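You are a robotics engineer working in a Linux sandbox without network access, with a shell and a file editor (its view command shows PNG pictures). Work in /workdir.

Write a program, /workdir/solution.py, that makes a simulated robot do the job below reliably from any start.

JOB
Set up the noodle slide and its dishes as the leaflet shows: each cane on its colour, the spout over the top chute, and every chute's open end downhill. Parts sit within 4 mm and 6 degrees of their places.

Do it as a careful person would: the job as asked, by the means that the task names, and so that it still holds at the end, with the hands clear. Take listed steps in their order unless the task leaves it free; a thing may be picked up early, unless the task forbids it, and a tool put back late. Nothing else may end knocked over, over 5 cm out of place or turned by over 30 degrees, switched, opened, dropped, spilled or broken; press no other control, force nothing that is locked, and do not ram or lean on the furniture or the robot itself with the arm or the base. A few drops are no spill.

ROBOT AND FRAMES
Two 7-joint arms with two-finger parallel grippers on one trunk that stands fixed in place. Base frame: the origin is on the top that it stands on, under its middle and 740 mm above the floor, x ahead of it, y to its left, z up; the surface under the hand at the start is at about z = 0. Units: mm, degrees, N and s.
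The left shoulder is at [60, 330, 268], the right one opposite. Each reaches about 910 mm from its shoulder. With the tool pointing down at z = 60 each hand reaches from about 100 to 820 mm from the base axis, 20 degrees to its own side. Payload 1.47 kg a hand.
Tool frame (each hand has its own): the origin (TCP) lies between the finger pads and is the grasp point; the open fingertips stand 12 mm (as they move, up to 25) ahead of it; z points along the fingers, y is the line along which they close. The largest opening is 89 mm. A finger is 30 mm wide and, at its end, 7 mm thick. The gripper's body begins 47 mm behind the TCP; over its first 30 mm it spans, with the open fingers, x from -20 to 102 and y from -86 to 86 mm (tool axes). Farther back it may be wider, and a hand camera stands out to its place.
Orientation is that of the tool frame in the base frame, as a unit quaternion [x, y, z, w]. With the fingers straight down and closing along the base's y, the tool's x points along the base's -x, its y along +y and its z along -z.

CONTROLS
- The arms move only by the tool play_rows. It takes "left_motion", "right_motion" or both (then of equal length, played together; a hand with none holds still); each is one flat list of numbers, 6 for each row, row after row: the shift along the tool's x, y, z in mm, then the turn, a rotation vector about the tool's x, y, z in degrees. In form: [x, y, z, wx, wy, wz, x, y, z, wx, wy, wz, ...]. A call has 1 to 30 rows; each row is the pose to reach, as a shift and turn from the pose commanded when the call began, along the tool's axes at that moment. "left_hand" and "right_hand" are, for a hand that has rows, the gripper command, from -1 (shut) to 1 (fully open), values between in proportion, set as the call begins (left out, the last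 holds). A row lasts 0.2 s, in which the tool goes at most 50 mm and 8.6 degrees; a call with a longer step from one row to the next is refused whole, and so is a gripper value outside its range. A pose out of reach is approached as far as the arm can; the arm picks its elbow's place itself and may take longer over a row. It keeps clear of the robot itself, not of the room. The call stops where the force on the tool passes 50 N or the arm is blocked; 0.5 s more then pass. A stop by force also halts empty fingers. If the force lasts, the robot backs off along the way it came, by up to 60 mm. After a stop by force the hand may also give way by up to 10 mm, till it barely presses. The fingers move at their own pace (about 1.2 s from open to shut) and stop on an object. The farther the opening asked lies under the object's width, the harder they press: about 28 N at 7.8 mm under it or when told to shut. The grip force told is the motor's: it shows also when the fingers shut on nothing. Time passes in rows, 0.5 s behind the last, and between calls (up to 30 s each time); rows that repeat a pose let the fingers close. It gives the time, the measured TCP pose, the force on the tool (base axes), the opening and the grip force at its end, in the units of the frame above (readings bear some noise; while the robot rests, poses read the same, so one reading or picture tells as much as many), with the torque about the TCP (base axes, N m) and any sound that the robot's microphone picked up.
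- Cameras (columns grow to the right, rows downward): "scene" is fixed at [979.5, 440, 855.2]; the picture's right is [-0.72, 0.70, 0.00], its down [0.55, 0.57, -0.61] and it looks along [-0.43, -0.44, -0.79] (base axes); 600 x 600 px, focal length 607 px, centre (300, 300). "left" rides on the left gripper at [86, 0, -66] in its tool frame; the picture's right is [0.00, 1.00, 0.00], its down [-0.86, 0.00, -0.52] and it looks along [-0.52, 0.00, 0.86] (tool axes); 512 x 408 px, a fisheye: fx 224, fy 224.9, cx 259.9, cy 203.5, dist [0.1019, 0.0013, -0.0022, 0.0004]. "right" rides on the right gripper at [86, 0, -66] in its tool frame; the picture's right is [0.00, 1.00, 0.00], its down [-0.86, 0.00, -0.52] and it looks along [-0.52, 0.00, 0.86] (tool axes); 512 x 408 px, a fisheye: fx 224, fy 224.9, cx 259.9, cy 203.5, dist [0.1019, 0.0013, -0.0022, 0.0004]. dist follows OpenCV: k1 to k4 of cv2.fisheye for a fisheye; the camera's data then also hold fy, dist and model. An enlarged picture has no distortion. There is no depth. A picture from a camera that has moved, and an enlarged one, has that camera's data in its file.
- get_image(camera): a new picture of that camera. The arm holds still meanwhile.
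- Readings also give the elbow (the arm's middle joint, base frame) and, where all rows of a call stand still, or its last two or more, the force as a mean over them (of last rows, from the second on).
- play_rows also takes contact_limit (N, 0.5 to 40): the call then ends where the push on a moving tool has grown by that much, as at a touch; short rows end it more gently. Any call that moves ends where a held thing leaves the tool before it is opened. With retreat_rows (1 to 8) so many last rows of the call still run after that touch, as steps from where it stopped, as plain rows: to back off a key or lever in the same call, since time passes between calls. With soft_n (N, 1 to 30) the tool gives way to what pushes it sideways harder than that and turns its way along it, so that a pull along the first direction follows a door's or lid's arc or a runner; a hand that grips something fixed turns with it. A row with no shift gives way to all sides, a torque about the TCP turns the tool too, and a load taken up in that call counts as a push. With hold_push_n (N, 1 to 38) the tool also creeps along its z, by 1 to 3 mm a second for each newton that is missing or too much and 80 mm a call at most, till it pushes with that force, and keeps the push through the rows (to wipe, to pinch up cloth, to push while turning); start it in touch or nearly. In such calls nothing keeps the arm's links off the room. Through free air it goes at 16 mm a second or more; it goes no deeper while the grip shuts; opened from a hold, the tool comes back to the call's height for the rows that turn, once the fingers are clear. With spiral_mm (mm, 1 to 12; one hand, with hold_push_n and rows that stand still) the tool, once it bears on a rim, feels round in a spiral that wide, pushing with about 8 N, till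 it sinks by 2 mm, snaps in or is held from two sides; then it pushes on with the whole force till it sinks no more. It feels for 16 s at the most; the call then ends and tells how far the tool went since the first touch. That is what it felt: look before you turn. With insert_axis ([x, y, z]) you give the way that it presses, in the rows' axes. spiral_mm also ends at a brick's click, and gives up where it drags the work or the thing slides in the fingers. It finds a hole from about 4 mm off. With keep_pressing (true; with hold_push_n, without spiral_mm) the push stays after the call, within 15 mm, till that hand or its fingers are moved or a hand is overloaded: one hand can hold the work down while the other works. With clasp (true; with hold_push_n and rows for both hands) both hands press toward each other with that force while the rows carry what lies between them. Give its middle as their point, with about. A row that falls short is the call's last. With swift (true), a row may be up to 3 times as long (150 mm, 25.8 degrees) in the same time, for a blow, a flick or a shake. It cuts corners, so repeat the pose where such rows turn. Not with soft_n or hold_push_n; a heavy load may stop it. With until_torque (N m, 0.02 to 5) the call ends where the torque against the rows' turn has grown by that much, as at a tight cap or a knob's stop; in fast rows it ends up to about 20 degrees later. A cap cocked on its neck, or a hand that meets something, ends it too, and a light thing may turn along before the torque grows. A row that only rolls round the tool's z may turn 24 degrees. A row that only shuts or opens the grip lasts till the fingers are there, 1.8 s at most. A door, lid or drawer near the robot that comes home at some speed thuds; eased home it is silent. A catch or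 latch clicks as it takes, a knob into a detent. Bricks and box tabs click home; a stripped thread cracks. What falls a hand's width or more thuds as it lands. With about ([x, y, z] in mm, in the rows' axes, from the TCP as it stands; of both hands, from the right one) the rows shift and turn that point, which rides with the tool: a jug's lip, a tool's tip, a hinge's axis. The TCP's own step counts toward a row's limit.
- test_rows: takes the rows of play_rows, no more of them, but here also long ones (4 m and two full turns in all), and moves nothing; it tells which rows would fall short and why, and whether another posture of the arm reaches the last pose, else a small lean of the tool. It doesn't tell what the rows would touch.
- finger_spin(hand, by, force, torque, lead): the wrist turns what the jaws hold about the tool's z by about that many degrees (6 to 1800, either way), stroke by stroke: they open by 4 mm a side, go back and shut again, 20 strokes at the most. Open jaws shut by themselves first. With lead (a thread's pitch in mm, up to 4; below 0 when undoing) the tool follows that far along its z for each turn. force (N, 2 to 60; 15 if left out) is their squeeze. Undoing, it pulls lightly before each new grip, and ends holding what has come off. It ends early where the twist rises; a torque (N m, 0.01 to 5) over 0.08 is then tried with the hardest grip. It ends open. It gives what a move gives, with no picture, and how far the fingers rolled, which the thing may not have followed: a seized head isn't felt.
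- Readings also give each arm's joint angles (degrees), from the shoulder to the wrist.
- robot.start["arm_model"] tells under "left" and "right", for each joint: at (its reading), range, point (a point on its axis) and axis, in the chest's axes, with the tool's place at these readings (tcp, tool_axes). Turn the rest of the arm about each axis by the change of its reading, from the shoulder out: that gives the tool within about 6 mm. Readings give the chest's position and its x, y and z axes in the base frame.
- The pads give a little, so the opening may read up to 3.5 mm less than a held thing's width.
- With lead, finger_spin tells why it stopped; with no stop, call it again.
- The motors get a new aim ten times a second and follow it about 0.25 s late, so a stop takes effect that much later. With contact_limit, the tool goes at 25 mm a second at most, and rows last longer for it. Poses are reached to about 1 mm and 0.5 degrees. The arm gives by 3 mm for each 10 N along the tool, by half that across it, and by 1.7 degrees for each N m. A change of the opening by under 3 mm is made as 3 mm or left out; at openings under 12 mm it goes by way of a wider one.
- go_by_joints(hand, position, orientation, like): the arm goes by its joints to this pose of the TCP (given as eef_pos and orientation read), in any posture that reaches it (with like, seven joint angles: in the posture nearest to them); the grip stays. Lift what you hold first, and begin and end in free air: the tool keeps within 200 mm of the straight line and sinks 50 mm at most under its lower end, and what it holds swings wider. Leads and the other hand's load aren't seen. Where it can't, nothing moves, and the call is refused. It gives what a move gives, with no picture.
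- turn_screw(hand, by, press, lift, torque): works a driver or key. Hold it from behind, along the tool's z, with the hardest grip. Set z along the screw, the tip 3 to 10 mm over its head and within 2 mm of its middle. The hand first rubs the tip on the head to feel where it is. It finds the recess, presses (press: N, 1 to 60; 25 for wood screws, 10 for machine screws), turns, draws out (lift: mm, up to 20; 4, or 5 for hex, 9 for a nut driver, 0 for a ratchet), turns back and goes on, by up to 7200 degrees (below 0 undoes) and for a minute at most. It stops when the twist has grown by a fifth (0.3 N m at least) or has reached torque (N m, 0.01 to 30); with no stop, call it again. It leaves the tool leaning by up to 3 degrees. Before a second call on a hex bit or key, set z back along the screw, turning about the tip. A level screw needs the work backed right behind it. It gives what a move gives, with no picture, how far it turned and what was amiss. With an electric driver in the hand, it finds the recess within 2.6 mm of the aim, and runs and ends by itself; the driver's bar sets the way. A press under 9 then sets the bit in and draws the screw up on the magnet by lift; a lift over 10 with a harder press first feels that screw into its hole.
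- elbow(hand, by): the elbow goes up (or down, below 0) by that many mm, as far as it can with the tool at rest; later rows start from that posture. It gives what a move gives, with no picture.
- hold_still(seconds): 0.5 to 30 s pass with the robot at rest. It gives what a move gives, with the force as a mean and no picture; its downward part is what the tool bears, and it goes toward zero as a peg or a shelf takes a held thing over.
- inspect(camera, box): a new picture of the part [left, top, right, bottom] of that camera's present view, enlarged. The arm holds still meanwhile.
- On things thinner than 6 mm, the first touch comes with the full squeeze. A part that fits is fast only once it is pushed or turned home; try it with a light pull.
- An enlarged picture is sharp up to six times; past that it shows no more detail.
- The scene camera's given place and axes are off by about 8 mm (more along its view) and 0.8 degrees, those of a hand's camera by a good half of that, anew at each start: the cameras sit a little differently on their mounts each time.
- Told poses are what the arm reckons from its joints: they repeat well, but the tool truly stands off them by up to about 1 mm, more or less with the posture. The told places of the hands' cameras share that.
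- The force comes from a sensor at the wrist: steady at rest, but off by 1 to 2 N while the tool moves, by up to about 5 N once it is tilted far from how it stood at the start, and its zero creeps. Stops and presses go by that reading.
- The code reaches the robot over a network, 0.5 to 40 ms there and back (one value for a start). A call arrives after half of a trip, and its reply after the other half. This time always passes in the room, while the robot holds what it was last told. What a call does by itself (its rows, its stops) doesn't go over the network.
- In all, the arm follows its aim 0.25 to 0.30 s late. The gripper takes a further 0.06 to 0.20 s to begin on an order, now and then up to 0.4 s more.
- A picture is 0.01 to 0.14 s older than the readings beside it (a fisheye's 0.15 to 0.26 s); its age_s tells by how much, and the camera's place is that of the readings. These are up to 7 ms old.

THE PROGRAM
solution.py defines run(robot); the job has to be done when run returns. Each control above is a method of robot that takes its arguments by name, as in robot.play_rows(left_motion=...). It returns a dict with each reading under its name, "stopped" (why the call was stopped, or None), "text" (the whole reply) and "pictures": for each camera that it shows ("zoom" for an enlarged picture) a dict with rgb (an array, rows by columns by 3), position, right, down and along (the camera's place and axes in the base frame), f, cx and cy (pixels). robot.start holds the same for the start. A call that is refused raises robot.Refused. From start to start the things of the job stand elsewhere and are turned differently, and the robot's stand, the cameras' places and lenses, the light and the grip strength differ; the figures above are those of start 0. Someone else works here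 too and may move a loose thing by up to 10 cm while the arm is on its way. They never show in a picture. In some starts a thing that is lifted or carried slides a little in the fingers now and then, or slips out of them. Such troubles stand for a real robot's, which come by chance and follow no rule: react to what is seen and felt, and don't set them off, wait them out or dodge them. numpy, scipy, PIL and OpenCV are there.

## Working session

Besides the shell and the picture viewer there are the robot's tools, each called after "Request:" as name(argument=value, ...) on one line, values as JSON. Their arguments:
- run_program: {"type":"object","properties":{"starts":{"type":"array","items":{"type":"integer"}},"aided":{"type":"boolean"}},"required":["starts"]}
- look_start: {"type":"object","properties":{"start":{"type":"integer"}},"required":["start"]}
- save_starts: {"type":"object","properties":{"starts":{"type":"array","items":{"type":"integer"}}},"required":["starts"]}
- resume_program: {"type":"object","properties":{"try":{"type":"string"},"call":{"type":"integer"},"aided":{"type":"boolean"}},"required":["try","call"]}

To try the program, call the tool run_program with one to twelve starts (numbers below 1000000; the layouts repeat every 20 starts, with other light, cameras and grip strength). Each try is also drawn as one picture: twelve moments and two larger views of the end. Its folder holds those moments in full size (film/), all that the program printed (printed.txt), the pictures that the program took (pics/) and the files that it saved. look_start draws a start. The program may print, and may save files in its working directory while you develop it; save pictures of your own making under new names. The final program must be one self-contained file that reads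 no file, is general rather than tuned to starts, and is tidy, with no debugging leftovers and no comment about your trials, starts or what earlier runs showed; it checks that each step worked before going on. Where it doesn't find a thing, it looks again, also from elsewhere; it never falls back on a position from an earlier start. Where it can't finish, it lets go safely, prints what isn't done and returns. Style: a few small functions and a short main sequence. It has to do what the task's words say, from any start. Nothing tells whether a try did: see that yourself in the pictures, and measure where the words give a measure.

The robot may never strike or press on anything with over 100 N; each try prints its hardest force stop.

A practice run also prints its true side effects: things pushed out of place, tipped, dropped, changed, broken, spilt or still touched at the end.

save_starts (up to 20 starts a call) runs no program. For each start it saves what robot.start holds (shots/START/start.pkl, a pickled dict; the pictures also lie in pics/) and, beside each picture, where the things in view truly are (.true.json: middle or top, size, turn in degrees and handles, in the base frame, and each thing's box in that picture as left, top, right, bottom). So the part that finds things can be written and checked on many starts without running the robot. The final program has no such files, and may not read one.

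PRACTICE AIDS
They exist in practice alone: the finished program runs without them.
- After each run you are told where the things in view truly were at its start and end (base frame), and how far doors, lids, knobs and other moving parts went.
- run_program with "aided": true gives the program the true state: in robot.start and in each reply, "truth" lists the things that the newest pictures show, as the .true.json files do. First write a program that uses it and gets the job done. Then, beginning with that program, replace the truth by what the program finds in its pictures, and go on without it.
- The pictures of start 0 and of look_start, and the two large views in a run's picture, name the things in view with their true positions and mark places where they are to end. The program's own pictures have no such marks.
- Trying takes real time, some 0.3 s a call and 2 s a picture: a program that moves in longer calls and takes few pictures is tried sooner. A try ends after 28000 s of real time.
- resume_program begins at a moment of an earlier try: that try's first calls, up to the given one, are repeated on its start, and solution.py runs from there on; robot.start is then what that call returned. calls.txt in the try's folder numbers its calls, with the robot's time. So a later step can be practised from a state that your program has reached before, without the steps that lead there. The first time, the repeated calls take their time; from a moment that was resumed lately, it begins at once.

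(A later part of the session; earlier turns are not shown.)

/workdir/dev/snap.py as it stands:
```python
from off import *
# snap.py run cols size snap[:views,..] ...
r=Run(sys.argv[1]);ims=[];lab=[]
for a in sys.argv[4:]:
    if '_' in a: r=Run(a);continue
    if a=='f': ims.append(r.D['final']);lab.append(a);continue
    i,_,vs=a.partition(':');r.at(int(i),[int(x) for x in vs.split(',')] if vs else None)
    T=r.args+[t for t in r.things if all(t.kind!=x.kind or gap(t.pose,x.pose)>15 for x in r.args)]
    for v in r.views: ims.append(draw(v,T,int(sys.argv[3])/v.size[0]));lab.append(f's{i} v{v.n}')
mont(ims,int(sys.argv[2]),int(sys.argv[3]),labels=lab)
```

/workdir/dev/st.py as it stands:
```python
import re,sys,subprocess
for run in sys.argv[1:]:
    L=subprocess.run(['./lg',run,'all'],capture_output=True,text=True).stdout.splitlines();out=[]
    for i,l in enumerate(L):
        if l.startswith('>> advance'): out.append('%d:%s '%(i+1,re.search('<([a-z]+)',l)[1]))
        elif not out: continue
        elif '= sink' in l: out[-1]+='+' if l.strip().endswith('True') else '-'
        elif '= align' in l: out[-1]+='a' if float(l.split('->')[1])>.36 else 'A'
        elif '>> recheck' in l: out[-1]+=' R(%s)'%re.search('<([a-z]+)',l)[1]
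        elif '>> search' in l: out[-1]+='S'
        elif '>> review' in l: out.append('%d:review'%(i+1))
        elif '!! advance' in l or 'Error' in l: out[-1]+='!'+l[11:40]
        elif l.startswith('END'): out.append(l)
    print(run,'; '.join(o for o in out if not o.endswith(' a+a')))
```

Request:
run_program(starts=[15,16,17,18,19,10,13,20], aided=true)

```text
start 15: the program ran to its end; ended at 1824 s after 888 calls; force stops 0; side effects: none; picture: runs/019_start15/film.png
truly, at the start (base frame, mm): noodle slide base middle [552.0, -19.0, 18.0], turned -84.0 degrees; basin middle [666.0, -236.0, 23.0], turned -169.0 degrees; draining basket middle [682.0, -386.0, 28.0], turned -79.0 degrees; dipping cup middle [521.0, -238.0, 29.0], turned -5.0 degrees; dipping cup middle [545.0, -315.0, 29.0], turned 90.0 degrees; ginger pot middle [480.0, -327.0, 22.0], turned -108.0 degrees; pot lid middle [450.0, -395.0, 20.0], turned 90.0 degrees; yellow banded cane middle [430.0, 255.0, 31.0], turned 169.0 degrees; yellow banded cane middle [475.0, 215.0, 31.0], turned 90.0 degrees; bamboo chute middle [675.0, 275.0, 36.0], turned 90.0 degrees; blue banded cane middle [348.0, 243.0, 48.0], turned -173.0 degrees; blue banded cane middle [475.0, 295.0, 54.0], turned 90.0 degrees; bamboo chute middle [607.0, 275.0, 36.0], turned 90.0 degrees; red banded cane middle [430.0, 335.0, 76.0], turned 90.0 degrees; red banded cane middle [475.0, 375.0, 76.0], turned 90.0 degrees; bamboo chute middle [539.0, 275.0, 36.0], turned 90.0 degrees
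truly, at the end (base frame, mm): noodle slide base middle [552.0, -19.0, 18.0], turned -84.0 degrees; basin middle [484.0, 51.0, 33.0], turned -55.0 degrees; draining basket middle [484.0, 51.0, 42.0], turned -44.0 degrees; dipping cup middle [569.0, 10.0, 39.0], turned -132.0 degrees; dipping cup middle [557.0, -61.0, 39.0], turned 114.0 degrees; ginger pot middle [569.0, 81.0, 32.0], turned -120.0 degrees; pot lid middle [569.0, 81.0, 55.0], turned 91.0 degrees; yellow banded cane middle [476.0, -25.0, 41.0], turned 20.0 degrees; yellow banded cane middle [484.0, -104.0, 41.0], turned 162.0 degrees; bamboo chute middle [480.0, -64.0, 83.0], turned 96.0 degrees; blue banded cane middle [538.0, -123.0, 64.0], turned -153.0 degrees; blue banded cane middle [617.0, -115.0, 64.0], turned 44.0 degrees; bamboo chute middle [633.0, -20.0, 173.0], turned -84.0 degrees; red banded cane middle [637.0, -60.0, 86.0], turned -45.0 degrees; red banded cane middle [628.0, 20.0, 86.0], turned -5.0 degrees; bamboo chute middle [578.0, -119.0, 128.0], turned -174.0 degrees
cup: dropped for practice
pot: dropped for practice
lid: dropped for practice
yellow cane: dropped for practice
blue cane: dropped for practice
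red cane: dropped for practice
The noodle slide is set up.

start 16: the program ran to its end; ended at 1634 s after 824 calls; force stops 0; side effects: none; picture: runs/019_start16/film.png
truly, at the start (base frame, mm): noodle slide base middle [550.0, -20.0, 18.0], turned 90.0 degrees; basin middle [635.0, -240.0, 23.0], turned 91.0 degrees; draining basket middle [671.0, -390.0, 28.0], turned 136.0 degrees; dipping cup middle [530.0, -222.0, 29.0], turned 91.0 degrees; dipping cup middle [531.0, -302.0, 29.0], turned 91.0 degrees; ginger pot middle [521.0, -366.0, 22.0], turned -63.0 degrees; pot lid middle [437.0, -383.0, 20.0], turned 91.0 degrees; yellow banded cane middle [455.0, 256.0, 31.0], turned -4.0 degrees; yellow banded cane middle [572.0, 133.0, 25.0], turned -178.0 degrees; bamboo chute middle [675.0, 275.0, 36.0], turned 90.0 degrees; blue banded cane middle [332.0, 330.0, 48.0], turned 174.0 degrees; blue banded cane middle [475.0, 295.0, 54.0], turned 90.0 degrees; bamboo chute middle [607.0, 275.0, 36.0], turned 90.0 degrees; red banded cane middle [430.0, 335.0, 76.0], turned 90.0 degrees; red banded cane middle [475.0, 375.0, 76.0], turned 90.0 degrees; bamboo chute middle [539.0, 275.0, 36.0], turned 90.0 degrees
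truly, at the end (base frame, mm): noodle slide base middle [549.0, -20.0, 18.0], turned 90.0 degrees; basin middle [610.0, -98.0, 33.0], turned 100.0 degrees; draining basket middle [611.0, -97.0, 42.0], turned -67.0 degrees; dipping cup middle [550.0, 22.0, 39.0], turned 32.0 degrees; dipping cup middle [529.0, -48.0, 39.0], turned 14.0 degrees; ginger pot middle [523.0, -118.0, 32.0], turned -25.0 degrees; pot lid middle [523.0, -118.0, 55.0], turned 81.0 degrees; yellow banded cane middle [626.0, -22.0, 41.0], turned -140.0 degrees; yellow banded cane middle [627.0, 57.0, 41.0], turned -39.0 degrees; bamboo chute middle [627.0, 18.0, 83.0], turned -90.0 degrees; blue banded cane middle [575.0, 82.0, 64.0], turned 87.0 degrees; blue banded cane middle [495.0, 82.0, 64.0], turned 132.0 degrees; bamboo chute middle [469.0, -10.0, 173.0], turned 90.0 degrees; red banded cane middle [469.0, -50.0, 86.0], turned -17.0 degrees; red banded cane middle [469.0, 30.0, 86.0], turned 47.0 degrees; bamboo chute middle [535.0, 82.0, 128.0], turned 0.0 degrees
basin: dropped for practice
basket: it slipped out of the fingers
basket: it slipped out of the fingers
yellow cane: dropped for practice
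chute: dropped for practice
The noodle slide is set up.

start 17: the program ran to its end; ended at 2448 s after 1138 calls; force stops 0; side effects: none; picture: runs/019_start17/film.png
truly, at the start (base frame, mm): noodle slide base middle [572.0, -14.0, 18.0], turned 91.0 degrees; basin middle [658.0, -261.0, 23.0], turned 91.0 degrees; draining basket middle [658.0, -405.0, 28.0], turned -33.0 degrees; dipping cup middle [519.0, -229.0, 29.0], turned 135.0 degrees; dipping cup middle [508.0, -331.0, 29.0], turned -173.0 degrees; ginger pot middle [521.0, -409.0, 22.0], turned -30.0 degrees; pot lid middle [442.0, -386.0, 20.0], turned -8.0 degrees; yellow banded cane middle [348.0, 292.0, 25.0], turned 15.0 degrees; yellow banded cane middle [475.0, 215.0, 31.0], turned 90.0 degrees; bamboo chute middle [675.0, 275.0, 36.0], turned 90.0 degrees; blue banded cane middle [416.0, 229.0, 54.0], turned -125.0 degrees; blue banded cane middle [475.0, 295.0, 54.0], turned 90.0 degrees; bamboo chute middle [607.0, 275.0, 36.0], turned 90.0 degrees; red banded cane middle [430.0, 335.0, 76.0], turned 90.0 degrees; red banded cane middle [475.0, 375.0, 76.0], turned 90.0 degrees; bamboo chute middle [539.0, 275.0, 36.0], turned 90.0 degrees
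truly, at the end (base frame, mm): noodle slide base middle [572.0, -14.0, 18.0], turned 91.0 degrees; basin middle [636.0, -90.0, 33.0], turned 105.0 degrees; draining basket middle [636.0, -90.0, 42.0], turned -7.0 degrees; dipping cup middle [571.0, 28.0, 39.0], turned 94.0 degrees; dipping cup middle [554.0, -43.0, 39.0], turned 24.0 degrees; ginger pot middle [548.0, -113.0, 32.0], turned 103.0 degrees; pot lid middle [549.0, -113.0, 55.0], turned 169.0 degrees; yellow banded cane middle [650.0, -15.0, 41.0], turned -34.0 degrees; yellow banded cane middle [648.0, 65.0, 41.0], turned 168.0 degrees; bamboo chute middle [648.0, 26.0, 83.0], turned -89.0 degrees; blue banded cane middle [595.0, 88.0, 64.0], turned 106.0 degrees; blue banded cane middle [515.0, 86.0, 64.0], turned 112.0 degrees; bamboo chute middle [555.0, 87.0, 128.0], turned 1.0 degrees; red banded cane middle [493.0, -46.0, 86.0], turned -112.0 degrees; red banded cane middle [491.0, 34.0, 86.0], turned -134.0 degrees; bamboo chute middle [618.0, 189.0, 27.0], turned 51.0 degrees
lid: dropped for practice
yellow cane: dropped for practice
chute: dropped for practice
red cane: dropped for practice
red cane: dropped for practice
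chute: dropped for practice
chute: it does not go into its seat
chute: no hand can take it
chute: no hand can take it
chute: no hand can take it
chute: no hand can take it
chute: no hand can take it
chute: no hand can take it
chute: no hand can take it
chute: no hand can take it
chute: no hand can take it
chute: no hand can take it
Not done: chute, white cane, spout

start 18: the program ran to its end; ended at 1773 s after 894 calls; force stops 0; side effects: none; picture: runs/019_start18/film.png
truly, at the start (base frame, mm): noodle slide base middle [547.0, -68.0, 18.0], turned 98.0 degrees; basin middle [600.0, -305.0, 23.0], turned 90.0 degrees; draining basket middle [600.0, -425.0, 28.0], turned 90.0 degrees; dipping cup middle [495.0, -285.0, 29.0], turned 90.0 degrees; dipping cup middle [465.0, -373.0, 29.0], turned 66.0 degrees; ginger pot middle [496.0, -462.0, 22.0], turned -99.0 degrees; pot lid middle [379.0, -429.0, 20.0], turned -134.0 degrees; yellow banded cane middle [294.0, 240.0, 25.0], turned -155.0 degrees; yellow banded cane middle [425.0, 165.0, 31.0], turned 90.0 degrees; bamboo chute middle [625.0, 225.0, 36.0], turned 90.0 degrees; blue banded cane middle [377.0, 183.0, 54.0], turned 87.0 degrees; blue banded cane middle [426.0, 275.0, 54.0], turned 27.0 degrees; bamboo chute middle [557.0, 225.0, 36.0], turned 90.0 degrees; red banded cane middle [380.0, 285.0, 76.0], turned 90.0 degrees; red banded cane middle [425.0, 325.0, 76.0], turned 90.0 degrees; bamboo chute middle [489.0, 225.0, 36.0], turned 90.0 degrees
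truly, at the end (base frame, mm): noodle slide base middle [548.0, -68.0, 18.0], turned 98.0 degrees; basin middle [619.0, -136.0, 33.0], turned -25.0 degrees; draining basket middle [620.0, -135.0, 42.0], turned 5.0 degrees; dipping cup middle [543.0, -27.0, 39.0], turned -8.0 degrees; dipping cup middle [533.0, -99.0, 39.0], turned 113.0 degrees; ginger pot middle [535.0, -169.0, 32.0], turned -28.0 degrees; pot lid middle [535.0, -169.0, 55.0], turned -76.0 degrees; yellow banded cane middle [625.0, -59.0, 41.0], turned -82.0 degrees; yellow banded cane middle [613.0, 20.0, 41.0], turned 25.0 degrees; bamboo chute middle [619.0, -20.0, 83.0], turned -82.0 degrees; blue banded cane middle [480.0, 25.0, 64.0], turned 90.0 degrees; blue banded cane middle [559.0, 37.0, 64.0], turned -89.0 degrees; bamboo chute middle [519.0, 31.0, 128.0], turned 9.0 degrees; red banded cane middle [473.0, -109.0, 86.0], turned 126.0 degrees; red banded cane middle [462.0, -30.0, 86.0], turned 70.0 degrees; bamboo chute middle [468.0, -70.0, 173.0], turned 98.0 degrees
basket: dropped for practice
basket: the fingers did not get hold of it
cup: it was not where it had been seen
pot: dropped for practice
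pot: it was not where it had been seen
chute: dropped for practice
chute: dropped for practice
white cane: dropped for practice
The noodle slide is set up.

start 19: the program ran to its end; ended at 1871 s after 921 calls; force stops 0; side effects: none; picture: runs/019_start19/film.png
truly, at the start (base frame, mm): noodle slide base middle [582.0, -125.0, 18.0], turned -92.0 degrees; basin middle [650.0, -355.0, 23.0], turned 90.0 degrees; draining basket middle [650.0, -475.0, 28.0], turned 90.0 degrees; dipping cup middle [545.0, -335.0, 29.0], turned 90.0 degrees; dipping cup middle [515.0, -431.0, 29.0], turned -159.0 degrees; ginger pot middle [441.0, -510.0, 22.0], turned -151.0 degrees; pot lid middle [363.0, -482.0, 14.0], turned -5.0 degrees; yellow banded cane middle [337.0, 175.0, 25.0], turned -89.0 degrees; yellow banded cane middle [475.0, 115.0, 31.0], turned 90.0 degrees; bamboo chute middle [675.0, 175.0, 36.0], turned 90.0 degrees; blue banded cane middle [317.0, 116.0, 48.0], turned -27.0 degrees; blue banded cane middle [482.0, 163.0, 54.0], turned -156.0 degrees; bamboo chute middle [607.0, 175.0, 36.0], turned 90.0 degrees; red banded cane middle [430.0, 235.0, 76.0], turned 90.0 degrees; red banded cane middle [475.0, 275.0, 76.0], turned 90.0 degrees; bamboo chute middle [539.0, 175.0, 36.0], turned 90.0 degrees
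truly, at the end (base frame, mm): noodle slide base middle [582.0, -124.0, 18.0], turned -92.0 degrees; basin middle [524.0, -45.0, 33.0], turned -110.0 degrees; draining basket middle [524.0, -45.0, 42.0], turned 144.0 degrees; dipping cup middle [581.0, -166.0, 39.0], turned 7.0 degrees; dipping cup middle [604.0, -97.0, 39.0], turned 108.0 degrees; ginger pot middle [614.0, -27.0, 32.0], turned 157.0 degrees; pot lid middle [614.0, -27.0, 55.0], turned -61.0 degrees; yellow banded cane middle [503.0, -200.0, 41.0], turned -30.0 degrees; yellow banded cane middle [506.0, -120.0, 41.0], turned -74.0 degrees; bamboo chute middle [504.0, -160.0, 83.0], turned 88.0 degrees; blue banded cane middle [634.0, -228.0, 64.0], turned 144.0 degrees; blue banded cane middle [554.0, -225.0, 64.0], turned -3.0 degrees; bamboo chute middle [594.0, -227.0, 128.0], turned 178.0 degrees; red banded cane middle [663.0, -97.0, 86.0], turned 36.0 degrees; red banded cane middle [661.0, -177.0, 86.0], turned -97.0 degrees; bamboo chute middle [662.0, -137.0, 173.0], turned -92.0 degrees
cup: dropped for practice
blue cane: dropped for practice
blue cane: the fingers did not get hold of it
chute: it was not where it had been seen
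The noodle slide is set up.

start 10: the program ran to its end; ended at 1880 s after 960 calls; force stops 0; side effects: none; picture: runs/019_start10/film.png
truly, at the start (base frame, mm): noodle slide base middle [555.0, -34.0, 18.0], turned -177.0 degrees; basin middle [587.0, -251.0, 23.0], turned 92.0 degrees; draining basket middle [619.0, -397.0, 28.0], turned 148.0 degrees; dipping cup middle [482.0, -235.0, 29.0], turned 92.0 degrees; dipping cup middle [485.0, -315.0, 29.0], turned 92.0 degrees; ginger pot middle [469.0, -410.0, 22.0], turned 41.0 degrees; pot lid middle [321.0, -384.0, 15.0], turned -41.0 degrees; yellow banded cane middle [361.0, 229.0, 31.0], turned 22.0 degrees; yellow banded cane middle [502.0, 168.0, 31.0], turned 70.0 degrees; bamboo chute middle [625.0, 275.0, 36.0], turned 90.0 degrees; blue banded cane middle [259.0, 333.0, 48.0], turned 112.0 degrees; blue banded cane middle [439.0, 322.0, 54.0], turned -75.0 degrees; bamboo chute middle [557.0, 275.0, 36.0], turned 90.0 degrees; red banded cane middle [380.0, 335.0, 76.0], turned 90.0 degrees; red banded cane middle [425.0, 375.0, 76.0], turned 90.0 degrees; bamboo chute middle [497.0, 317.0, 35.0], turned 92.0 degrees
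truly, at the end (base frame, mm): noodle slide base middle [555.0, -34.0, 18.0], turned -177.0 degrees; basin middle [629.0, 31.0, 33.0], turned 100.0 degrees; draining basket middle [628.0, 28.0, 42.0], turned -69.0 degrees; dipping cup middle [584.0, -52.0, 39.0], turned 66.0 degrees; dipping cup middle [512.0, -36.0, 39.0], turned -146.0 degrees; ginger pot middle [654.0, -57.0, 32.0], turned -118.0 degrees; pot lid middle [654.0, -58.0, 55.0], turned 35.0 degrees; yellow banded cane middle [553.0, 43.0, 41.0], turned -23.0 degrees; yellow banded cane middle [473.0, 39.0, 41.0], turned 81.0 degrees; bamboo chute middle [513.0, 41.0, 83.0], turned 3.0 degrees; blue banded cane middle [452.0, -14.0, 64.0], turned 6.0 degrees; blue banded cane middle [456.0, -94.0, 64.0], turned 134.0 degrees; bamboo chute middle [454.0, -54.0, 128.0], turned 93.0 degrees; red banded cane middle [509.0, -116.0, 86.0], turned -171.0 degrees; red banded cane middle [589.0, -113.0, 86.0], turned 155.0 degrees; bamboo chute middle [549.0, -114.0, 173.0], turned -177.0 degrees
basket: it was not where it had been seen
yellow cane: dropped for practice
blue cane: dropped for practice
red cane: dropped for practice
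The noodle slide is set up.

start 13: the program ran to its end; ended at 2630 s after 1360 calls; force stops 0; side effects: none; picture: runs/019_start13/film.png
truly, at the start (base frame, mm): noodle slide base middle [508.0, -73.0, 18.0], turned -85.0 degrees; basin middle [622.0, -319.0, 23.0], turned 1.0 degrees; draining basket middle [600.0, -425.0, 28.0], turned 90.0 degrees; dipping cup middle [509.0, -277.0, 29.0], turned -136.0 degrees; dipping cup middle [495.0, -365.0, 29.0], turned 90.0 degrees; ginger pot middle [457.0, -429.0, 22.0], turned -86.0 degrees; pot lid middle [400.0, -445.0, 20.0], turned 90.0 degrees; yellow banded cane middle [291.0, 185.0, 25.0], turned 82.0 degrees; yellow banded cane middle [372.0, 364.0, 25.0], turned -18.0 degrees; bamboo chute middle [631.0, 226.0, 36.0], turned 90.0 degrees; blue banded cane middle [372.0, 131.0, 54.0], turned 91.0 degrees; blue banded cane middle [434.0, 211.0, 54.0], turned 146.0 degrees; bamboo chute middle [564.0, 266.0, 35.0], turned -80.0 degrees; red banded cane middle [386.0, 284.0, 76.0], turned 90.0 degrees; red banded cane middle [430.0, 324.0, 76.0], turned 90.0 degrees; bamboo chute middle [495.0, 225.0, 36.0], turned 90.0 degrees
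truly, at the end (base frame, mm): noodle slide base middle [508.0, -73.0, 18.0], turned -85.0 degrees; basin middle [441.0, -2.0, 33.0], turned 149.0 degrees; draining basket middle [441.0, -2.0, 42.0], turned -125.0 degrees; dipping cup middle [526.0, -43.0, 39.0], turned 37.0 degrees; dipping cup middle [513.0, -114.0, 39.0], turned -48.0 degrees; ginger pot middle [527.0, 27.0, 32.0], turned -34.0 degrees; pot lid middle [526.0, 26.0, 55.0], turned 27.0 degrees; yellow banded cane middle [432.0, -78.0, 41.0], turned 141.0 degrees; yellow banded cane middle [438.0, -157.0, 41.0], turned 12.0 degrees; bamboo chute middle [589.0, -76.0, 173.0], turned -85.0 degrees; blue banded cane middle [492.0, -176.0, 64.0], turned -113.0 degrees; blue banded cane middle [572.0, -170.0, 64.0], turned 8.0 degrees; bamboo chute middle [435.0, -117.0, 83.0], turned 95.0 degrees; red banded cane middle [586.0, -36.0, 86.0], turned -53.0 degrees; red banded cane middle [592.0, -115.0, 86.0], turned -68.0 degrees; bamboo chute middle [532.0, -173.0, 128.0], turned -175.0 degrees
basket: dropped for practice
cup: dropped for practice
cup: the fingers did not get hold of it
lid: it is not to be found
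yellow cane: dropped for practice
chute: dropped for practice
chute: dropped for practice
spout: the fingers did not get hold of it
The noodle slide is set up.

start 20: the program ran to its end; ended at 1625 s after 806 calls; force stops 0; side effects: none; picture: runs/019_start20/film.png
truly, at the start (base frame, mm): noodle slide base middle [533.0, -40.0, 18.0], turned -7.0 degrees; basin middle [640.0, -245.0, 23.0], turned 107.0 degrees; draining basket middle [602.0, -401.0, 28.0], turned -180.0 degrees; dipping cup middle [545.0, -235.0, 29.0], turned 90.0 degrees; dipping cup middle [501.0, -321.0, 29.0], turned -79.0 degrees; ginger pot middle [495.0, -389.0, 22.0], turned -31.0 degrees; pot lid middle [421.0, -398.0, 20.0], turned -10.0 degrees; yellow banded cane middle [379.0, 249.0, 25.0], turned -75.0 degrees; yellow banded cane middle [483.0, 188.0, 31.0], turned -50.0 degrees; bamboo chute middle [675.0, 275.0, 36.0], turned 90.0 degrees; blue banded cane middle [435.0, 129.0, 48.0], turned -161.0 degrees; blue banded cane middle [475.0, 295.0, 54.0], turned 90.0 degrees; bamboo chute middle [607.0, 275.0, 36.0], turned 90.0 degrees; red banded cane middle [430.0, 335.0, 76.0], turned 90.0 degrees; red banded cane middle [475.0, 375.0, 76.0], turned 90.0 degrees; bamboo chute middle [539.0, 275.0, 36.0], turned 90.0 degrees
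truly, at the end (base frame, mm): noodle slide base middle [533.0, -40.0, 18.0], turned -7.0 degrees; basin middle [450.0, -92.0, 33.0], turned 129.0 degrees; draining basket middle [450.0, -91.0, 42.0], turned -159.0 degrees; dipping cup middle [508.0, -17.0, 39.0], turned -179.0 degrees; dipping cup middle [576.0, -45.0, 39.0], turned -101.0 degrees; ginger pot middle [440.0, -1.0, 32.0], turned -113.0 degrees; pot lid middle [440.0, -1.0, 55.0], turned -93.0 degrees; yellow banded cane middle [602.0, -125.0, 41.0], turned -9.0 degrees; yellow banded cane middle [523.0, -116.0, 41.0], turned -73.0 degrees; bamboo chute middle [553.0, 38.0, 173.0], turned -6.0 degrees; blue banded cane middle [641.0, 3.0, 64.0], turned -150.0 degrees; blue banded cane middle [632.0, -77.0, 64.0], turned -165.0 degrees; bamboo chute middle [563.0, -121.0, 83.0], turned 173.0 degrees; red banded cane middle [513.0, 43.0, 86.0], turned 138.0 degrees; red banded cane middle [592.0, 34.0, 86.0], turned -58.0 degrees; bamboo chute middle [637.0, -37.0, 128.0], turned -97.0 degrees
basin: dropped for practice
cup: dropped for practice
pot: dropped for practice
lid: dropped for practice
blue cane: dropped for practice
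chute: dropped for practice
The noodle slide is set up.
```

```bash
cd /workdir; ./py dev/st.py $(cd runs; ls -d 019*) | sed -E 's/!DROP [^!]*!dropped for practice/D/g; s/[0-9]+:[a-z]+ DS; //g; s/([0-9]+:chute  R\(chute\)!no hand can take it; )+/NOHAND /'; ./py dev/snap.py 019_start15 4 400 f 019_start16 f 019_start17 f 019_start18 f 019_start19 f 019_start10 f 019_start13 f 019_start20 f
```

```text
019_start10 145:basket  R(basket)!it was not where it had been S; 475:blue a+a R(blue); 600:red D R(chute)S; 724:chute aa+a R(chute); 762:chute a----+a R(chute); 819:chute a+a R(spout); 863:white a-+a; 922:review; END real 3987.59
019_start13 222:basket a+a R(basket); 347:cup  R(cup)!the fingers did not get hold ; 428:lid  R(lid)!it is not to be foundSSSSSS; 672:yellow a+a R(yellow)S; 898:chute D R(cup)SS; 1121:white a+a R(white); 1160:spout  R(spout)!the fingers did not get hold ; 1197:spout a-+a R(spout); 1271:review; END real 5787.58
019_start15 223:cup aa+a; 768:spout a+a R(spout); 840:review; END real 3859.06
019_start16 122:basin a-------a+a; 196:basket !it slipped out of the fingersS; 227:basket !it slipped out of the fingersS; 470:chute a------+a; 622:chute aa+a; 732:white aaa+a; 791:review; END real 3838.48
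019_start17 594:red aa+a; 667:red a+a R(red); 774:chute a-------aa-------aa------- R(chute)!it does not go into its seat; NOHAND END real 5971.13
019_start18 111:basin a-+a; 179:basket  R(basket)!the fingers did not get hold S; 271:cup  R(cup)!it was not where it had been ; 357:pot  R(pot)!it was not where it had been ; 463:yellow a--+a; 799:spout a+a R(spout); 861:review; END real 4019.73
019_start19 122:basket aa+a; 198:cup a+a R(cup); 290:pot aa+a; 503:blue a+a R(chute); 540:blue  R(blue)!the fingers did not get hold ; 577:blue a+a R(blue); 726:chute a--+a R(chute); 771:chute  R(chute)!it was not where it had been ; 796:chute aa+a; 883:review; END real 5053.55
019_start20 217:cup aa+a; 366:lid aa+a; 448:chute aa+a; 761:review; END real 3775.30
```

View /workdir/tmp/a.png

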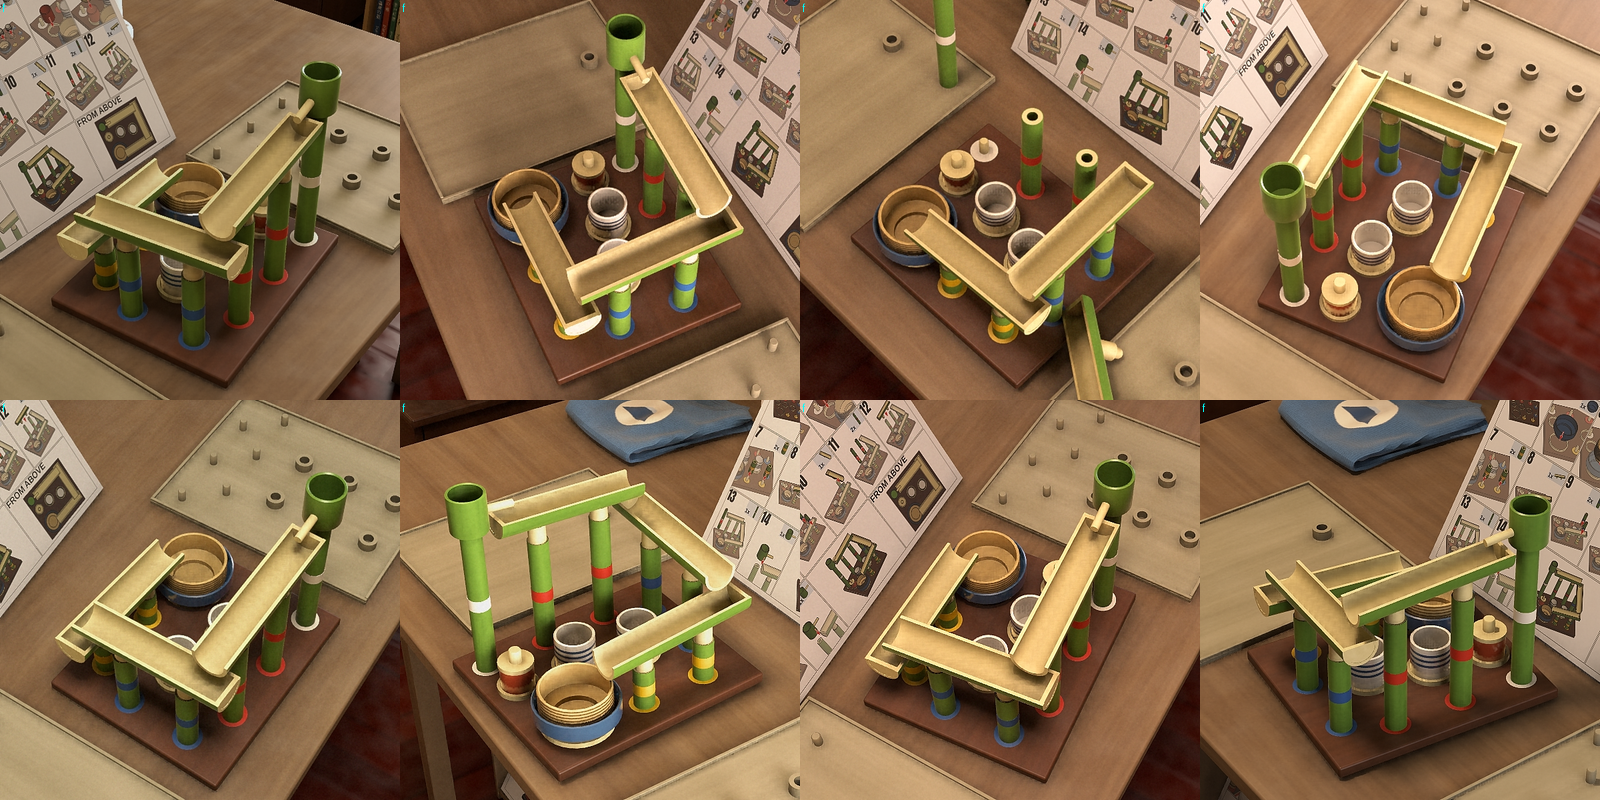

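```bash
cd /workdir && ls && wc -l src/*.py dev/*.py && cat build
```

```text
__pycache__
build
dev
lg
log.txt
lq
pics
py
runs
shots
solution.py
src
start0
tmp
   282 src/a_shapes.py
   177 src/b_parts.py
   315 src/c_vision.py
   169 src/d_robot.py
   191 src/e_plan.py
   279 src/f_table.py
   227 src/g_steps.py
    22 dev/col.py
    85 dev/debug.py
    15 dev/drop.py
    28 dev/e1.py
    56 dev/e2.py
    48 dev/e3.py
    63 dev/e4.py
    19 dev/e5.py
     9 dev/ed.py
    46 dev/meas.py
    34 dev/mkresume.py
    56 dev/off.py
    26 dev/res.py
    13 dev/show.py
    10 dev/snap.py
    14 dev/st.py
    52 dev/xlib.py
  2236 total
#!/bin/bash
cd /workdir; cat src/*.py > solution.py; [ "$1" != final ] && cat dev/debug.py $@ >> solution.py; python3 -m py_compile solution.py; wc -l solution.py
```

```bash
cd /workdir && cat src/g_*.py
```

```text
# ---------------------------------------------------------------- the steps

def rests(table, thing, tilt, cost=0):
    """Free places on the trays where a part can be stood or laid, at this tilt, for a new grasp."""
    if thing.kind in SOCKETS and not tilt:
        tray = table.fixed[TRAYS[thing.kind]]
        seats = [Seat(thing.kind, tray.pose @ socket @ spin(angle), PIN_LENGTH, thing.kind == "spout", cost)
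                 for socket in SOCKETS[thing.kind] for angle in (0, 180) if tray]
        cloud = cloud_of(other for other in table.things if other is not tray and (other is not thing or thing.lean < 15))
        yield from (seat for seat in seats if clearance([seat.shape], [seat.pose], cloud) > 5)
        return
    cloud = cloud_of(other for other in table.things if other is not thing)
    low, tall = (KDTree(cloud[cloud[:, 2] > height, :2]) for height in (TRAY_TOP + 1, 25))
    trays = filter(None, map(table.fixed.get, SIDES))
    for tray, x, yaw in itertools.product(trays, (-100, 0, 100), range(0, 360, 45) if tilt else [0]):
        attitude = spin(yaw) @ pitch(tilt) @ spin(90)
        spots = apply(tray.pose, grid(spaced(x - 45, x + 45, 10), spaced(-100, 100, 10), TRAY_TOP))
        outlines = (spots[:, None] + thing.resting(attitude, 0 * UP).points[:60])[..., :2]
        floor, room = (tree.query(outlines)[0].min(1) for tree in (low, tall))
        best = (floor.clip(0, 15) + room.clip(0, 150) / 15 - 30 * (norm((spots - thing.middle)[:, :2], axis=1) < 50)).argmax()
        if room[best] > 25 and (floor[best] > 6 or tilt):
            at = thing.resting(attitude, spots[best]).pose
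            yield Seat(thing.kind, at, 36 if tilt else 10, cost=cost + 4 * (floor[best] <= 6))


def plans(table, seat, shunned):
    """Moves that help to fill the seat, best first, with None for those that can't be made.

    A part that can't go straight to its seat is stood or laid down in the open; so is one that is in the way.
    """
    def move(choices, seats, things=table.things):
        return choose_plan(table.rig.arms.values(), choices, seats, things, shunned)

    def aside(thing):
        upright, others = list(rests(table, thing, 0)), [other for other in table.things if other is not thing]
        yield move([thing], upright)
        upright += [seat] if thing.kind == seat.kind else []
        laid = list(rests(table, thing, 72 if thing.kind in ("lid", "basket") else 88))
        untried = sorted(laid, key=lambda rest: rest.cost + norm(rest.middle - thing.middle) / 100)
        yield from (move([thing], [rest]) for rest in untried if move([rest], upright, others))
        yield move([thing], laid)

    def is_on_base(thing):
        return table.base.shape.distance(apply(inv(table.base.pose), thing.points[:100] * (1, 1, 0))).min() <= 0

    parts = [thing for thing in table.loose if thing.kind == seat.kind]
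    fallen = sorted((thing for thing in parts if thing.lean > 15 or is_on_base(thing)), key=lambda thing: -thing.lean)
    for thing in table.loose:
        yield from aside(thing) if is_on_base(thing) and thing not in parts else ()
    for thing in fallen:
        any_turn = [Seat(seat.kind, seat.pose, seat.depth, cost=4)] if seat.kind == "spout" and thing.lean > 15 else []
        yield move([thing], [seat, *any_turn, *rests(table, thing, 0, 6)])
        yield from aside(thing)
    yield move(parts, [seat])
    for part in parts:
        for thing in sorted(table.loose, key=lambda thing: norm(thing.middle - part.middle)):
            yield from aside(thing) if norm(thing.middle - part.middle) < 170 and thing not in fallen else ()


def plan_move(table, seat, shunned):
    plan = next(filter(None, plans(table, seat, shunned)), None)
    if not plan:
        for thing in table.loose:
            if thing.kind == seat.kind:
                table.recheck(thing)
        raise Setback("it is not to be found" if table.missing[seat.kind] else "no hand can take it")
    return plan


def sighted(table, plan, *camera_names):
    """The pose in which the hand, close to the part, sees it; None if it is not about where the plan has it."""
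    seen = plan.thing.copy(plan.at)
    views = table.rig.look(seen.around(25), *camera_names)
    score = pin_down(seen, views, [thing for thing in table.things if thing is not plan.thing], 3, known=True)
    at = seen.pose if seen.kind in KEYED else nearest_turn(seen.pose, plan.at)
    source = at @ inv(plan.at) @ plan.source
    return at if score > DOUBTFUL and is_near(source, plan.source, 7, 12) else None


def pick(table, plan):
    arm, thing, grasp = plan.arm, plan.thing, plan.grasp
    table.park(but=arm)
    arm.grip(grasp.opening)
    table.go(arm, plan.source @ BACK_OFF)
    at = sighted(table, plan, arm.name, "scene")
    if at is None:
        table.recheck(thing)
        raise Setback("it was not where it had been seen")
    source = at @ inv(plan.at) @ plan.source
    arm.slide(source @ BACK_OFF)
    between_fingers = arm.slide(source, 5, contact_limit=4) and sighted(table, plan, arm.name) is not None
    if between_fingers:
        arm.grip(0)
    if not between_fingers or not max(grasp.width - 5, 1) < arm.opening < grasp.width + 3:
        let_go(arm, grasp)
        table.recheck(thing)
        raise Setback("the fingers did not get hold of it")
    table.remove(thing)
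    arm.load, arm.load_width = thing.copy(inv(source) @ at), arm.opening
    arm.slide(along_z(LIFT) @ arm.pose, 6)


def line_up(table, arm, seat):
    """Brings the part in the hand over its seat by sight; gives the pose of the tool that seats it."""
    for slack in (3, 6, 9, 3, 3):
        views = table.rig.look(arm.held.around(45), arm.name, "scene")
        held = arm.held
        if table.align(held, views, slid(held), slack) < DOUBTFUL or not is_near(held.pose, arm.held.pose, 40, 50):
            continue
        arm.load.pose = inv(arm.pose) @ held.pose
        target = seat.goal(held.pose) @ inv(arm.load.pose)
        hover = along_z(seat.depth + HOVER) @ target
        if is_near(hover, arm.pose, 4, 3.5):
            return target
        arm.slide(hover)
    raise Setback("it can't be lined up with its seat")


def hook_in(arm, target):
    """Sets the basin's far edge against the inside of its ring and levels it there; held by its wall, it would tip."""
    goal = target @ arm.load.pose
    away = unit((goal - target)[:3, 3] * (1, 1, 0))
    edge = goal[:3, 3] + RING_BORE["basin"] * away
    over, *inside = (pose(edge + out * away + height * UP, tilt * np.cross(UP, away)) @ pose(-edge) @ target
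                     for out, height, tilt in ((-4, 10, 6), (-4, 6, 6), (-3, 3, 6), (-1, 2.5, 6), (1, 2, 6),
                                               (1.3, 2, 4.5), (1.3, 2, 3), (1.3, 2, 1.5), (1, 2, 0), (0, 2, 0)))
    arm.slide(over)
    arm.follow(inside, contact_limit=12)


def sink(arm, seat, target):
    """Lowers the part till it touches, and tells whether it went into its seat; if not, lifts it off again."""
    arm.slide(along_z(seat.depth + 4) @ target)
    if seat.kind == "basin":
        hook_in(arm, target)
    touched = not arm.slide(along_z(-7) @ target, 1.5, contact_limit=6)
    if touched and arm.pose[2, 3] - target[2, 3] < seat.depth / 2:
        return True
    arm.slide(along_z(seat.depth + 4) @ target, 5)
    return False


def insert(table, plan):
    """Carries the part to its seat and feels for it, in ever wider circles round where it is seen."""
    arm, seat, hover = plan.arm, plan.seat, along_z(plan.seat.depth + HOVER)
    table.go(arm, along_z(seat.depth + LIFT) @ plan.target)
    arm.slide(hover @ plan.target, 3, contact_limit=6)
    for radius in np.array([1, 2, 3]) * (0.7 if seat.depth < PIN_LENGTH else 1.5):
        target = line_up(table, arm, seat)
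        shifts = [0 * UP] + [radius * spin(angle)[:3, 0] for angle in (0, 120, 240, 60, 180, 300)]
        if any(sink(arm, seat, pose(shift) @ target) for shift in shifts):
            return
        arm.slide(hover @ target)
    raise Setback("it does not go into its seat")


def let_go(arm, grasp):
    """Opens the fingers and draws them back; gives the part that they held."""
    thing, arm.load = arm.held, None
    arm.grip(grasp.opening)
    arm.slide(arm.pose @ BACK_OFF, 12)
    return thing


def put_back(table, plan):
    """Sets the part down where it came from or, failing that, where the hand is."""
    arm = plan.arm
    with suppress(Setback):
        table.go(arm, along_z(LIFT) @ nearest_turn(plan.at, plan.source @ arm.load.pose) @ inv(arm.load.pose))
    if arm.load:
        arm.slide(along_z(-arm.held.bottom - 3) @ arm.pose, 2, contact_limit=6)
        table.recheck(let_go(arm, plan.grasp))


def advance(table, seat, shunned):
    """Makes one move towards filling the seat, and checks where the part has ended up."""
    plan = plan_move(table, seat, shunned)
    shunned.append(plan.source)
    try:
        pick(table, plan)
        insert(table, plan)
    except Setback:
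        table.hints.append(plan.arm.pose[:3, 3])
        if plan.arm.load:
            put_back(table, plan)
        raise
    thing = let_go(plan.arm, plan.grasp)
    seen = thing.copy()
    views = table.rig.look(seen.around(35), plan.arm.name, "scene")
    if table.align(seen, views, tipped(seen)) > DOUBTFUL and seat.holds(seen):
        table.add(seen)
    else:
        table.recheck(thing)


def attempt(what, action, *arguments, tries=1):
    """Tells whether the action worked at one of these tries."""
    for _ in range(tries):
        try:
            action(*arguments)
            return True
        except Setback as setback:
            print(f"{what}: {setback}")
    return False


def build(table):
    """Fills the seats in the leaflet's order, till all are seen to be filled or one has used up its tries."""
    tries, shunned = Counter(), defaultdict(list)
    while attempt("looking round", table.watch, tries=3):
        if not table.empty:
            attempt("last look", table.review, tries=3)
        seat = next(iter(table.empty), None)
        if not seat or tries[seat] >= 12:
            return
        tries[seat] += 4 if table.missing[seat.kind] else 1
        attempt(seat.kind, advance, table, seat, shunned[seat])


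def run(robot):
    table = Table(Rig(robot))
    if attempt("survey", table.survey, tries=4):
        build(table)
    attempt("parking", table.park, tries=3)
    print("Not done: " + ", ".join(seat.kind for seat in table.empty) if table.empty else "The noodle slide is set up.")
```

```bash
cd /workdir && ./build && cat dev/debug.py
```

```text
1725 solution.py


# ---- debug wrapper
import pickle as _pk, time as _tm, traceback as _tb
np.set_printoptions(precision=1,suppress=True,linewidth=250)
_LOG=open('log.txt','w');_D={'views':[],'snaps':[]};_G={}
def _log(*a): _LOG.write(' '.join('%.2f'%x if isinstance(x,float) else str(x) for x in a)+'\n');_LOG.flush()
def _row(M): return np.r_[M[:3,3],np.degrees(M[:2,2]),np.degrees(np.arctan2(M[1,0],M[0,0]))]
def _true(t):
    c=[x for x in _G.get('truth',[]) if x['name'].replace(' banded','').endswith(t.kind)]
    if not c: return ''
    x=min(c,key=lambda x:norm(x['centre']-t.middle));return f"true-est {np.r_[x['centre'][:2]-t.middle[:2],x['foot_top_z'][0]-t.bottom]} tilt {x['tilt']} yaw {x['yaw']}"
def _fmt(x):
    if isinstance(x,Thing): return f'<{x.kind} {_row(x.pose)} {_true(x)}>'
    if isinstance(x,View): return f'v{x.n}'
    if isinstance(x,Arm): return x.name
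    if isinstance(x,Plan): return f'PLAN {x.arm.name} {_fmt(x.thing)} w {x.grasp.width}/{x.grasp.opening} seatc {x.seat.cost} src {_row(x.source)} roll {x.arm.roll(x.source):.0f} dst {_row(x.target)} roll {x.arm.roll(x.target):.0f}'
    if isinstance(x,np.ndarray): return str(_row(x) if x.shape==(4,4) else x)
    if isinstance(x,list): return ','.join(map(_fmt,x)) if x and isinstance(x[0],View) else ''
    if isinstance(x,Table): return ''
    return '%.2f'%x if isinstance(x,float) else str(x)
def _snap(name,a):
    T=_G.get('table');vs=[x for x in a if isinstance(x,list) and x and isinstance(x[0],View)]
    _D['snaps'].append(dict(name=name,views=[(v.n,v.pose.copy()) for v in (vs[0] if vs else [])],args=[(x.kind,x.pose.copy()) for x in a if isinstance(x,Thing)],built=[(t.kind,t.pose.copy()) for t in T.things if t not in T.loose],loose=[(t.kind,t.pose.copy()) for t in T.loose],cams={k:(c.mount.pose.copy(),c.cream,c.seat) for k,c in T.rig.cameras.items()},call=_G.get('n')))
    return len(_D['snaps'])-1
def _wrap(owner,name,enter=False,quiet=lambda:False):
    f=owner[name] if isinstance(owner,dict) else getattr(owner,name)
    def g(*a,**k):
        if isinstance(a[0],Table): _G['table']=a[0]
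        if quiet(): return f(*a,**k)
        t0=_tm.process_time();n=_snap(name,a);_G.setdefault('stack',[]).append(name)
        if enter: _log('>>',name,f's{n}','call',_G.get('n'),*map(_fmt,a))
        try: r=f(*a,**k)
        except Setback as e: _log('!!',name,e);raise
        finally: _G['stack'].pop()
        if not enter or r is not None: _log('  =',name,f's{n}-{_snap(name+" end",a)}',*map(_fmt,a),'->',_fmt(r),'cpu %.1f'%(_tm.process_time()-t0))
        return r
    owner.__setitem__(name,g) if isinstance(owner,dict) else setattr(owner,name,g)
for _n in('search','study','survey','review','recheck'):_wrap(Table,_n,True)
for _n in('align','calibrate'):_wrap(Table,_n)
for _n in('advance','put_back'):_wrap(globals(),_n,True)
for _n in('plan_move','sink'):_wrap(globals(),_n)
_wrap(globals(),'pin_down',quiet=lambda:_G['stack'][-1:] in(['align'],['search']))
_fb=Table.follow_base
def _follow_base(self,views):
    old=self.base.pose;_fb(self,views);_log('  = base s%d'%_snap('watch',[views]),_fmt(views),'moved',np.round(_row(inv(old)@self.base.pose)[[0,1,5]],2).tolist(),' '.join('%.2f'%match(t,views,self.things)[0] for t in [self.base,*self.built]))
Table.follow_base=_follow_base
_ad=Table.add
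def _add(self,t):
    new=getattr(t,'_k',0)==0;t._k=1;_ad(self,t)
    if new:_log('  + ',_fmt(t),'loose' if t in self.loose else 'BUILT %s'%_row(inv(self.built[-1].goal(t.pose))@t.pose))
Table.add=_add
_vi=View.__init__
def _vinit(self,picture,camera,parts):
    _vi(self,picture,camera,parts);self.n=len(_D['views'])
    _D['views'].append(dict(pic={**picture,'rgb':cv2.imencode('.png',picture['rgb'])[1]},cream=camera.cream,cam=_G['cam'],parts=[(p.kind,p.pose,p.shape.solids[-1].low[1]*2) for p in parts]))
View.__init__=_vinit
_rc=Rig.call
def _call(self,control,**k):
    if self.state['t']>_G.get('cap',5000):raise TimeoutError
    r=_rc(self,control,**k);_G['n']=_G.get('n',0)+1
    if control=='inspect':
        _G['cam']=k['camera'];_G['truth']=r.get('truth',[])+[x for x in _G.get('truth',[]) if x['t']==self.state['t'] or len(_G['table'].loose)<2]
        for x in _G['truth']:x.setdefault('t',self.state['t'])
        return r
    h=k.get('hand') or ('left' if 'left_motion' in k else 'right');a=self.arms[h]
    _log('    .',_G['n'],r['t'],h[0],control if control!='play_rows' else len(k[h+'_motion'])//6,*[x for x in k if 'motion' not in x and 'axis' not in x],_row(a.pose),'F',np.array(r[h+'_force']),'w',str(a.opening),'el',round(r[h+'_elbow'][2]),np.int32(r[h+'_joint angles']),r['stopped'] or '',*[f'{x}={r[x]}' for x in r if x not in self.robot.start and not any(w in x for w in('allow a turn','mean force','hardest press','so far'))])
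    return r
Rig.call=_call
_af=Arm.follow
def _follow(self,poses,**o):
    r=_af(self,poses,**o)
    if poses and not r and not o and not any('hand' in x for x in o):_log('        miss',r,(self.pose-poses[-1])[:3,3],as_row(self.pose@inv(poses[-1]))[3:])
    return r
Arm.follow=_follow
_run=run
def run(robot):
    t0=_tm.time()
    try:_run(robot)
    except Exception:_log(_tb.format_exc());print(_tb.format_exc()[-600:])
    finally:
        _log('END cpu',_tm.process_time(),'real',_tm.time()-t0)
        T=_G['table']
        if T.base:_D['final']=robot.inspect(camera='scene',box=T.rig.cameras['scene'].box(np.eye(4),ball(T.base.middle+90*UP,215)))['pictures']['zoom']['rgb']
        _D['start']={**T.rig.state,'pictures':{k:{**c.picture,'rgb':c.picture['rgb'][:,:,:0]} for k,c in T.rig.cameras.items()}};_pk.dump(_D,open('log.pkl','wb'))
```

```bash
cd /workdir && ./lq 019*17* 740 830 2>&1 | cut -c1-220 | head -90; ls runs | tail -12
```

```text
 = pin_down s293-294 <chute [539.4 274.4 5.7 0.5 -0.2 90.1] te[-0.6 1.3 1.5]> v252 3 -> 0.68
!! advance DROP <chute [555.1 200.7 173.9 -0.6 0 89.6] te[0.2 -113.1 -74.9]>
!! advance dropped for practice
 = base s295 v253 moved [-0.04, 0.01, -0.02] 0.79 0.51 0.86 0.92 0.93 0.50 0.87 0.70 0.70 0.87 0.79 0.70 0.89 0.81 0.74
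>> search s296 call 795 v255,v256,v257,v258 [554.7 200.7 0] 150
 = pin_down s298-299 <chute [588.6 207.4 31.8 49.1 -29.5 58.8] te[-1.1 0 -0.2]> v259,v260,v261,v262,v263 -> 0.59
 + <chute [588.6 207.4 31.8 49.1 -29.5 58.8] te[-1.1 0 -0.2]> loose
>> advance s301 call 809 <chute 
 PLAN left <chute [588.6 207.4 31.8 49.1 -29.5 58.8] te[-1.1 0 -0.2]> w 20/30 seatc 0 src [572.3 172.3 51.5 11.7 -12.6 -29.7] roll 161 dst [505.2 355.8 41.2 -11.8 -11.8 -135] roll 38
 = pin_down s304-305 <chute [588.7 206.9 31 48.9 -29.9 58.5] te[-1.1 0.7 -0.3]> v264,v265 3 -> 0.70
 = pin_down s306-307 <chute [589.2 206.3 29.8 48.8 -30 58.3] te[-1.6 1.4 -0.1]> v266 3 -> 0.64
 = align s308-309 <chute [536.3 329.3 69.8 -40.5 -40.4 -45.2] te[0.6 -0.2 -1.9]> v267,v268 3 -> 0.68
 = sink False
 = sink False
 = sink False
 = sink False
 = sink False
 = sink False
 = sink False
 = align s324-325 <chute [536.6 330.3 75.3 -40.4 -40 -45.2] te[0.2 -0.4 -6.5]> v269,v270 3 -> 0.67
 = align s326-327 <chute [536.4 329.8 72.7 -40.7 -40.3 -45.3] te[-0.4 -0.8 -2]> v271,v272 6 -> 0.65
015_start10
016_start11
017_start9
018_start8
019_start10
019_start13
019_start15
019_start16
019_start17
019_start18
019_start19
019_start20
```

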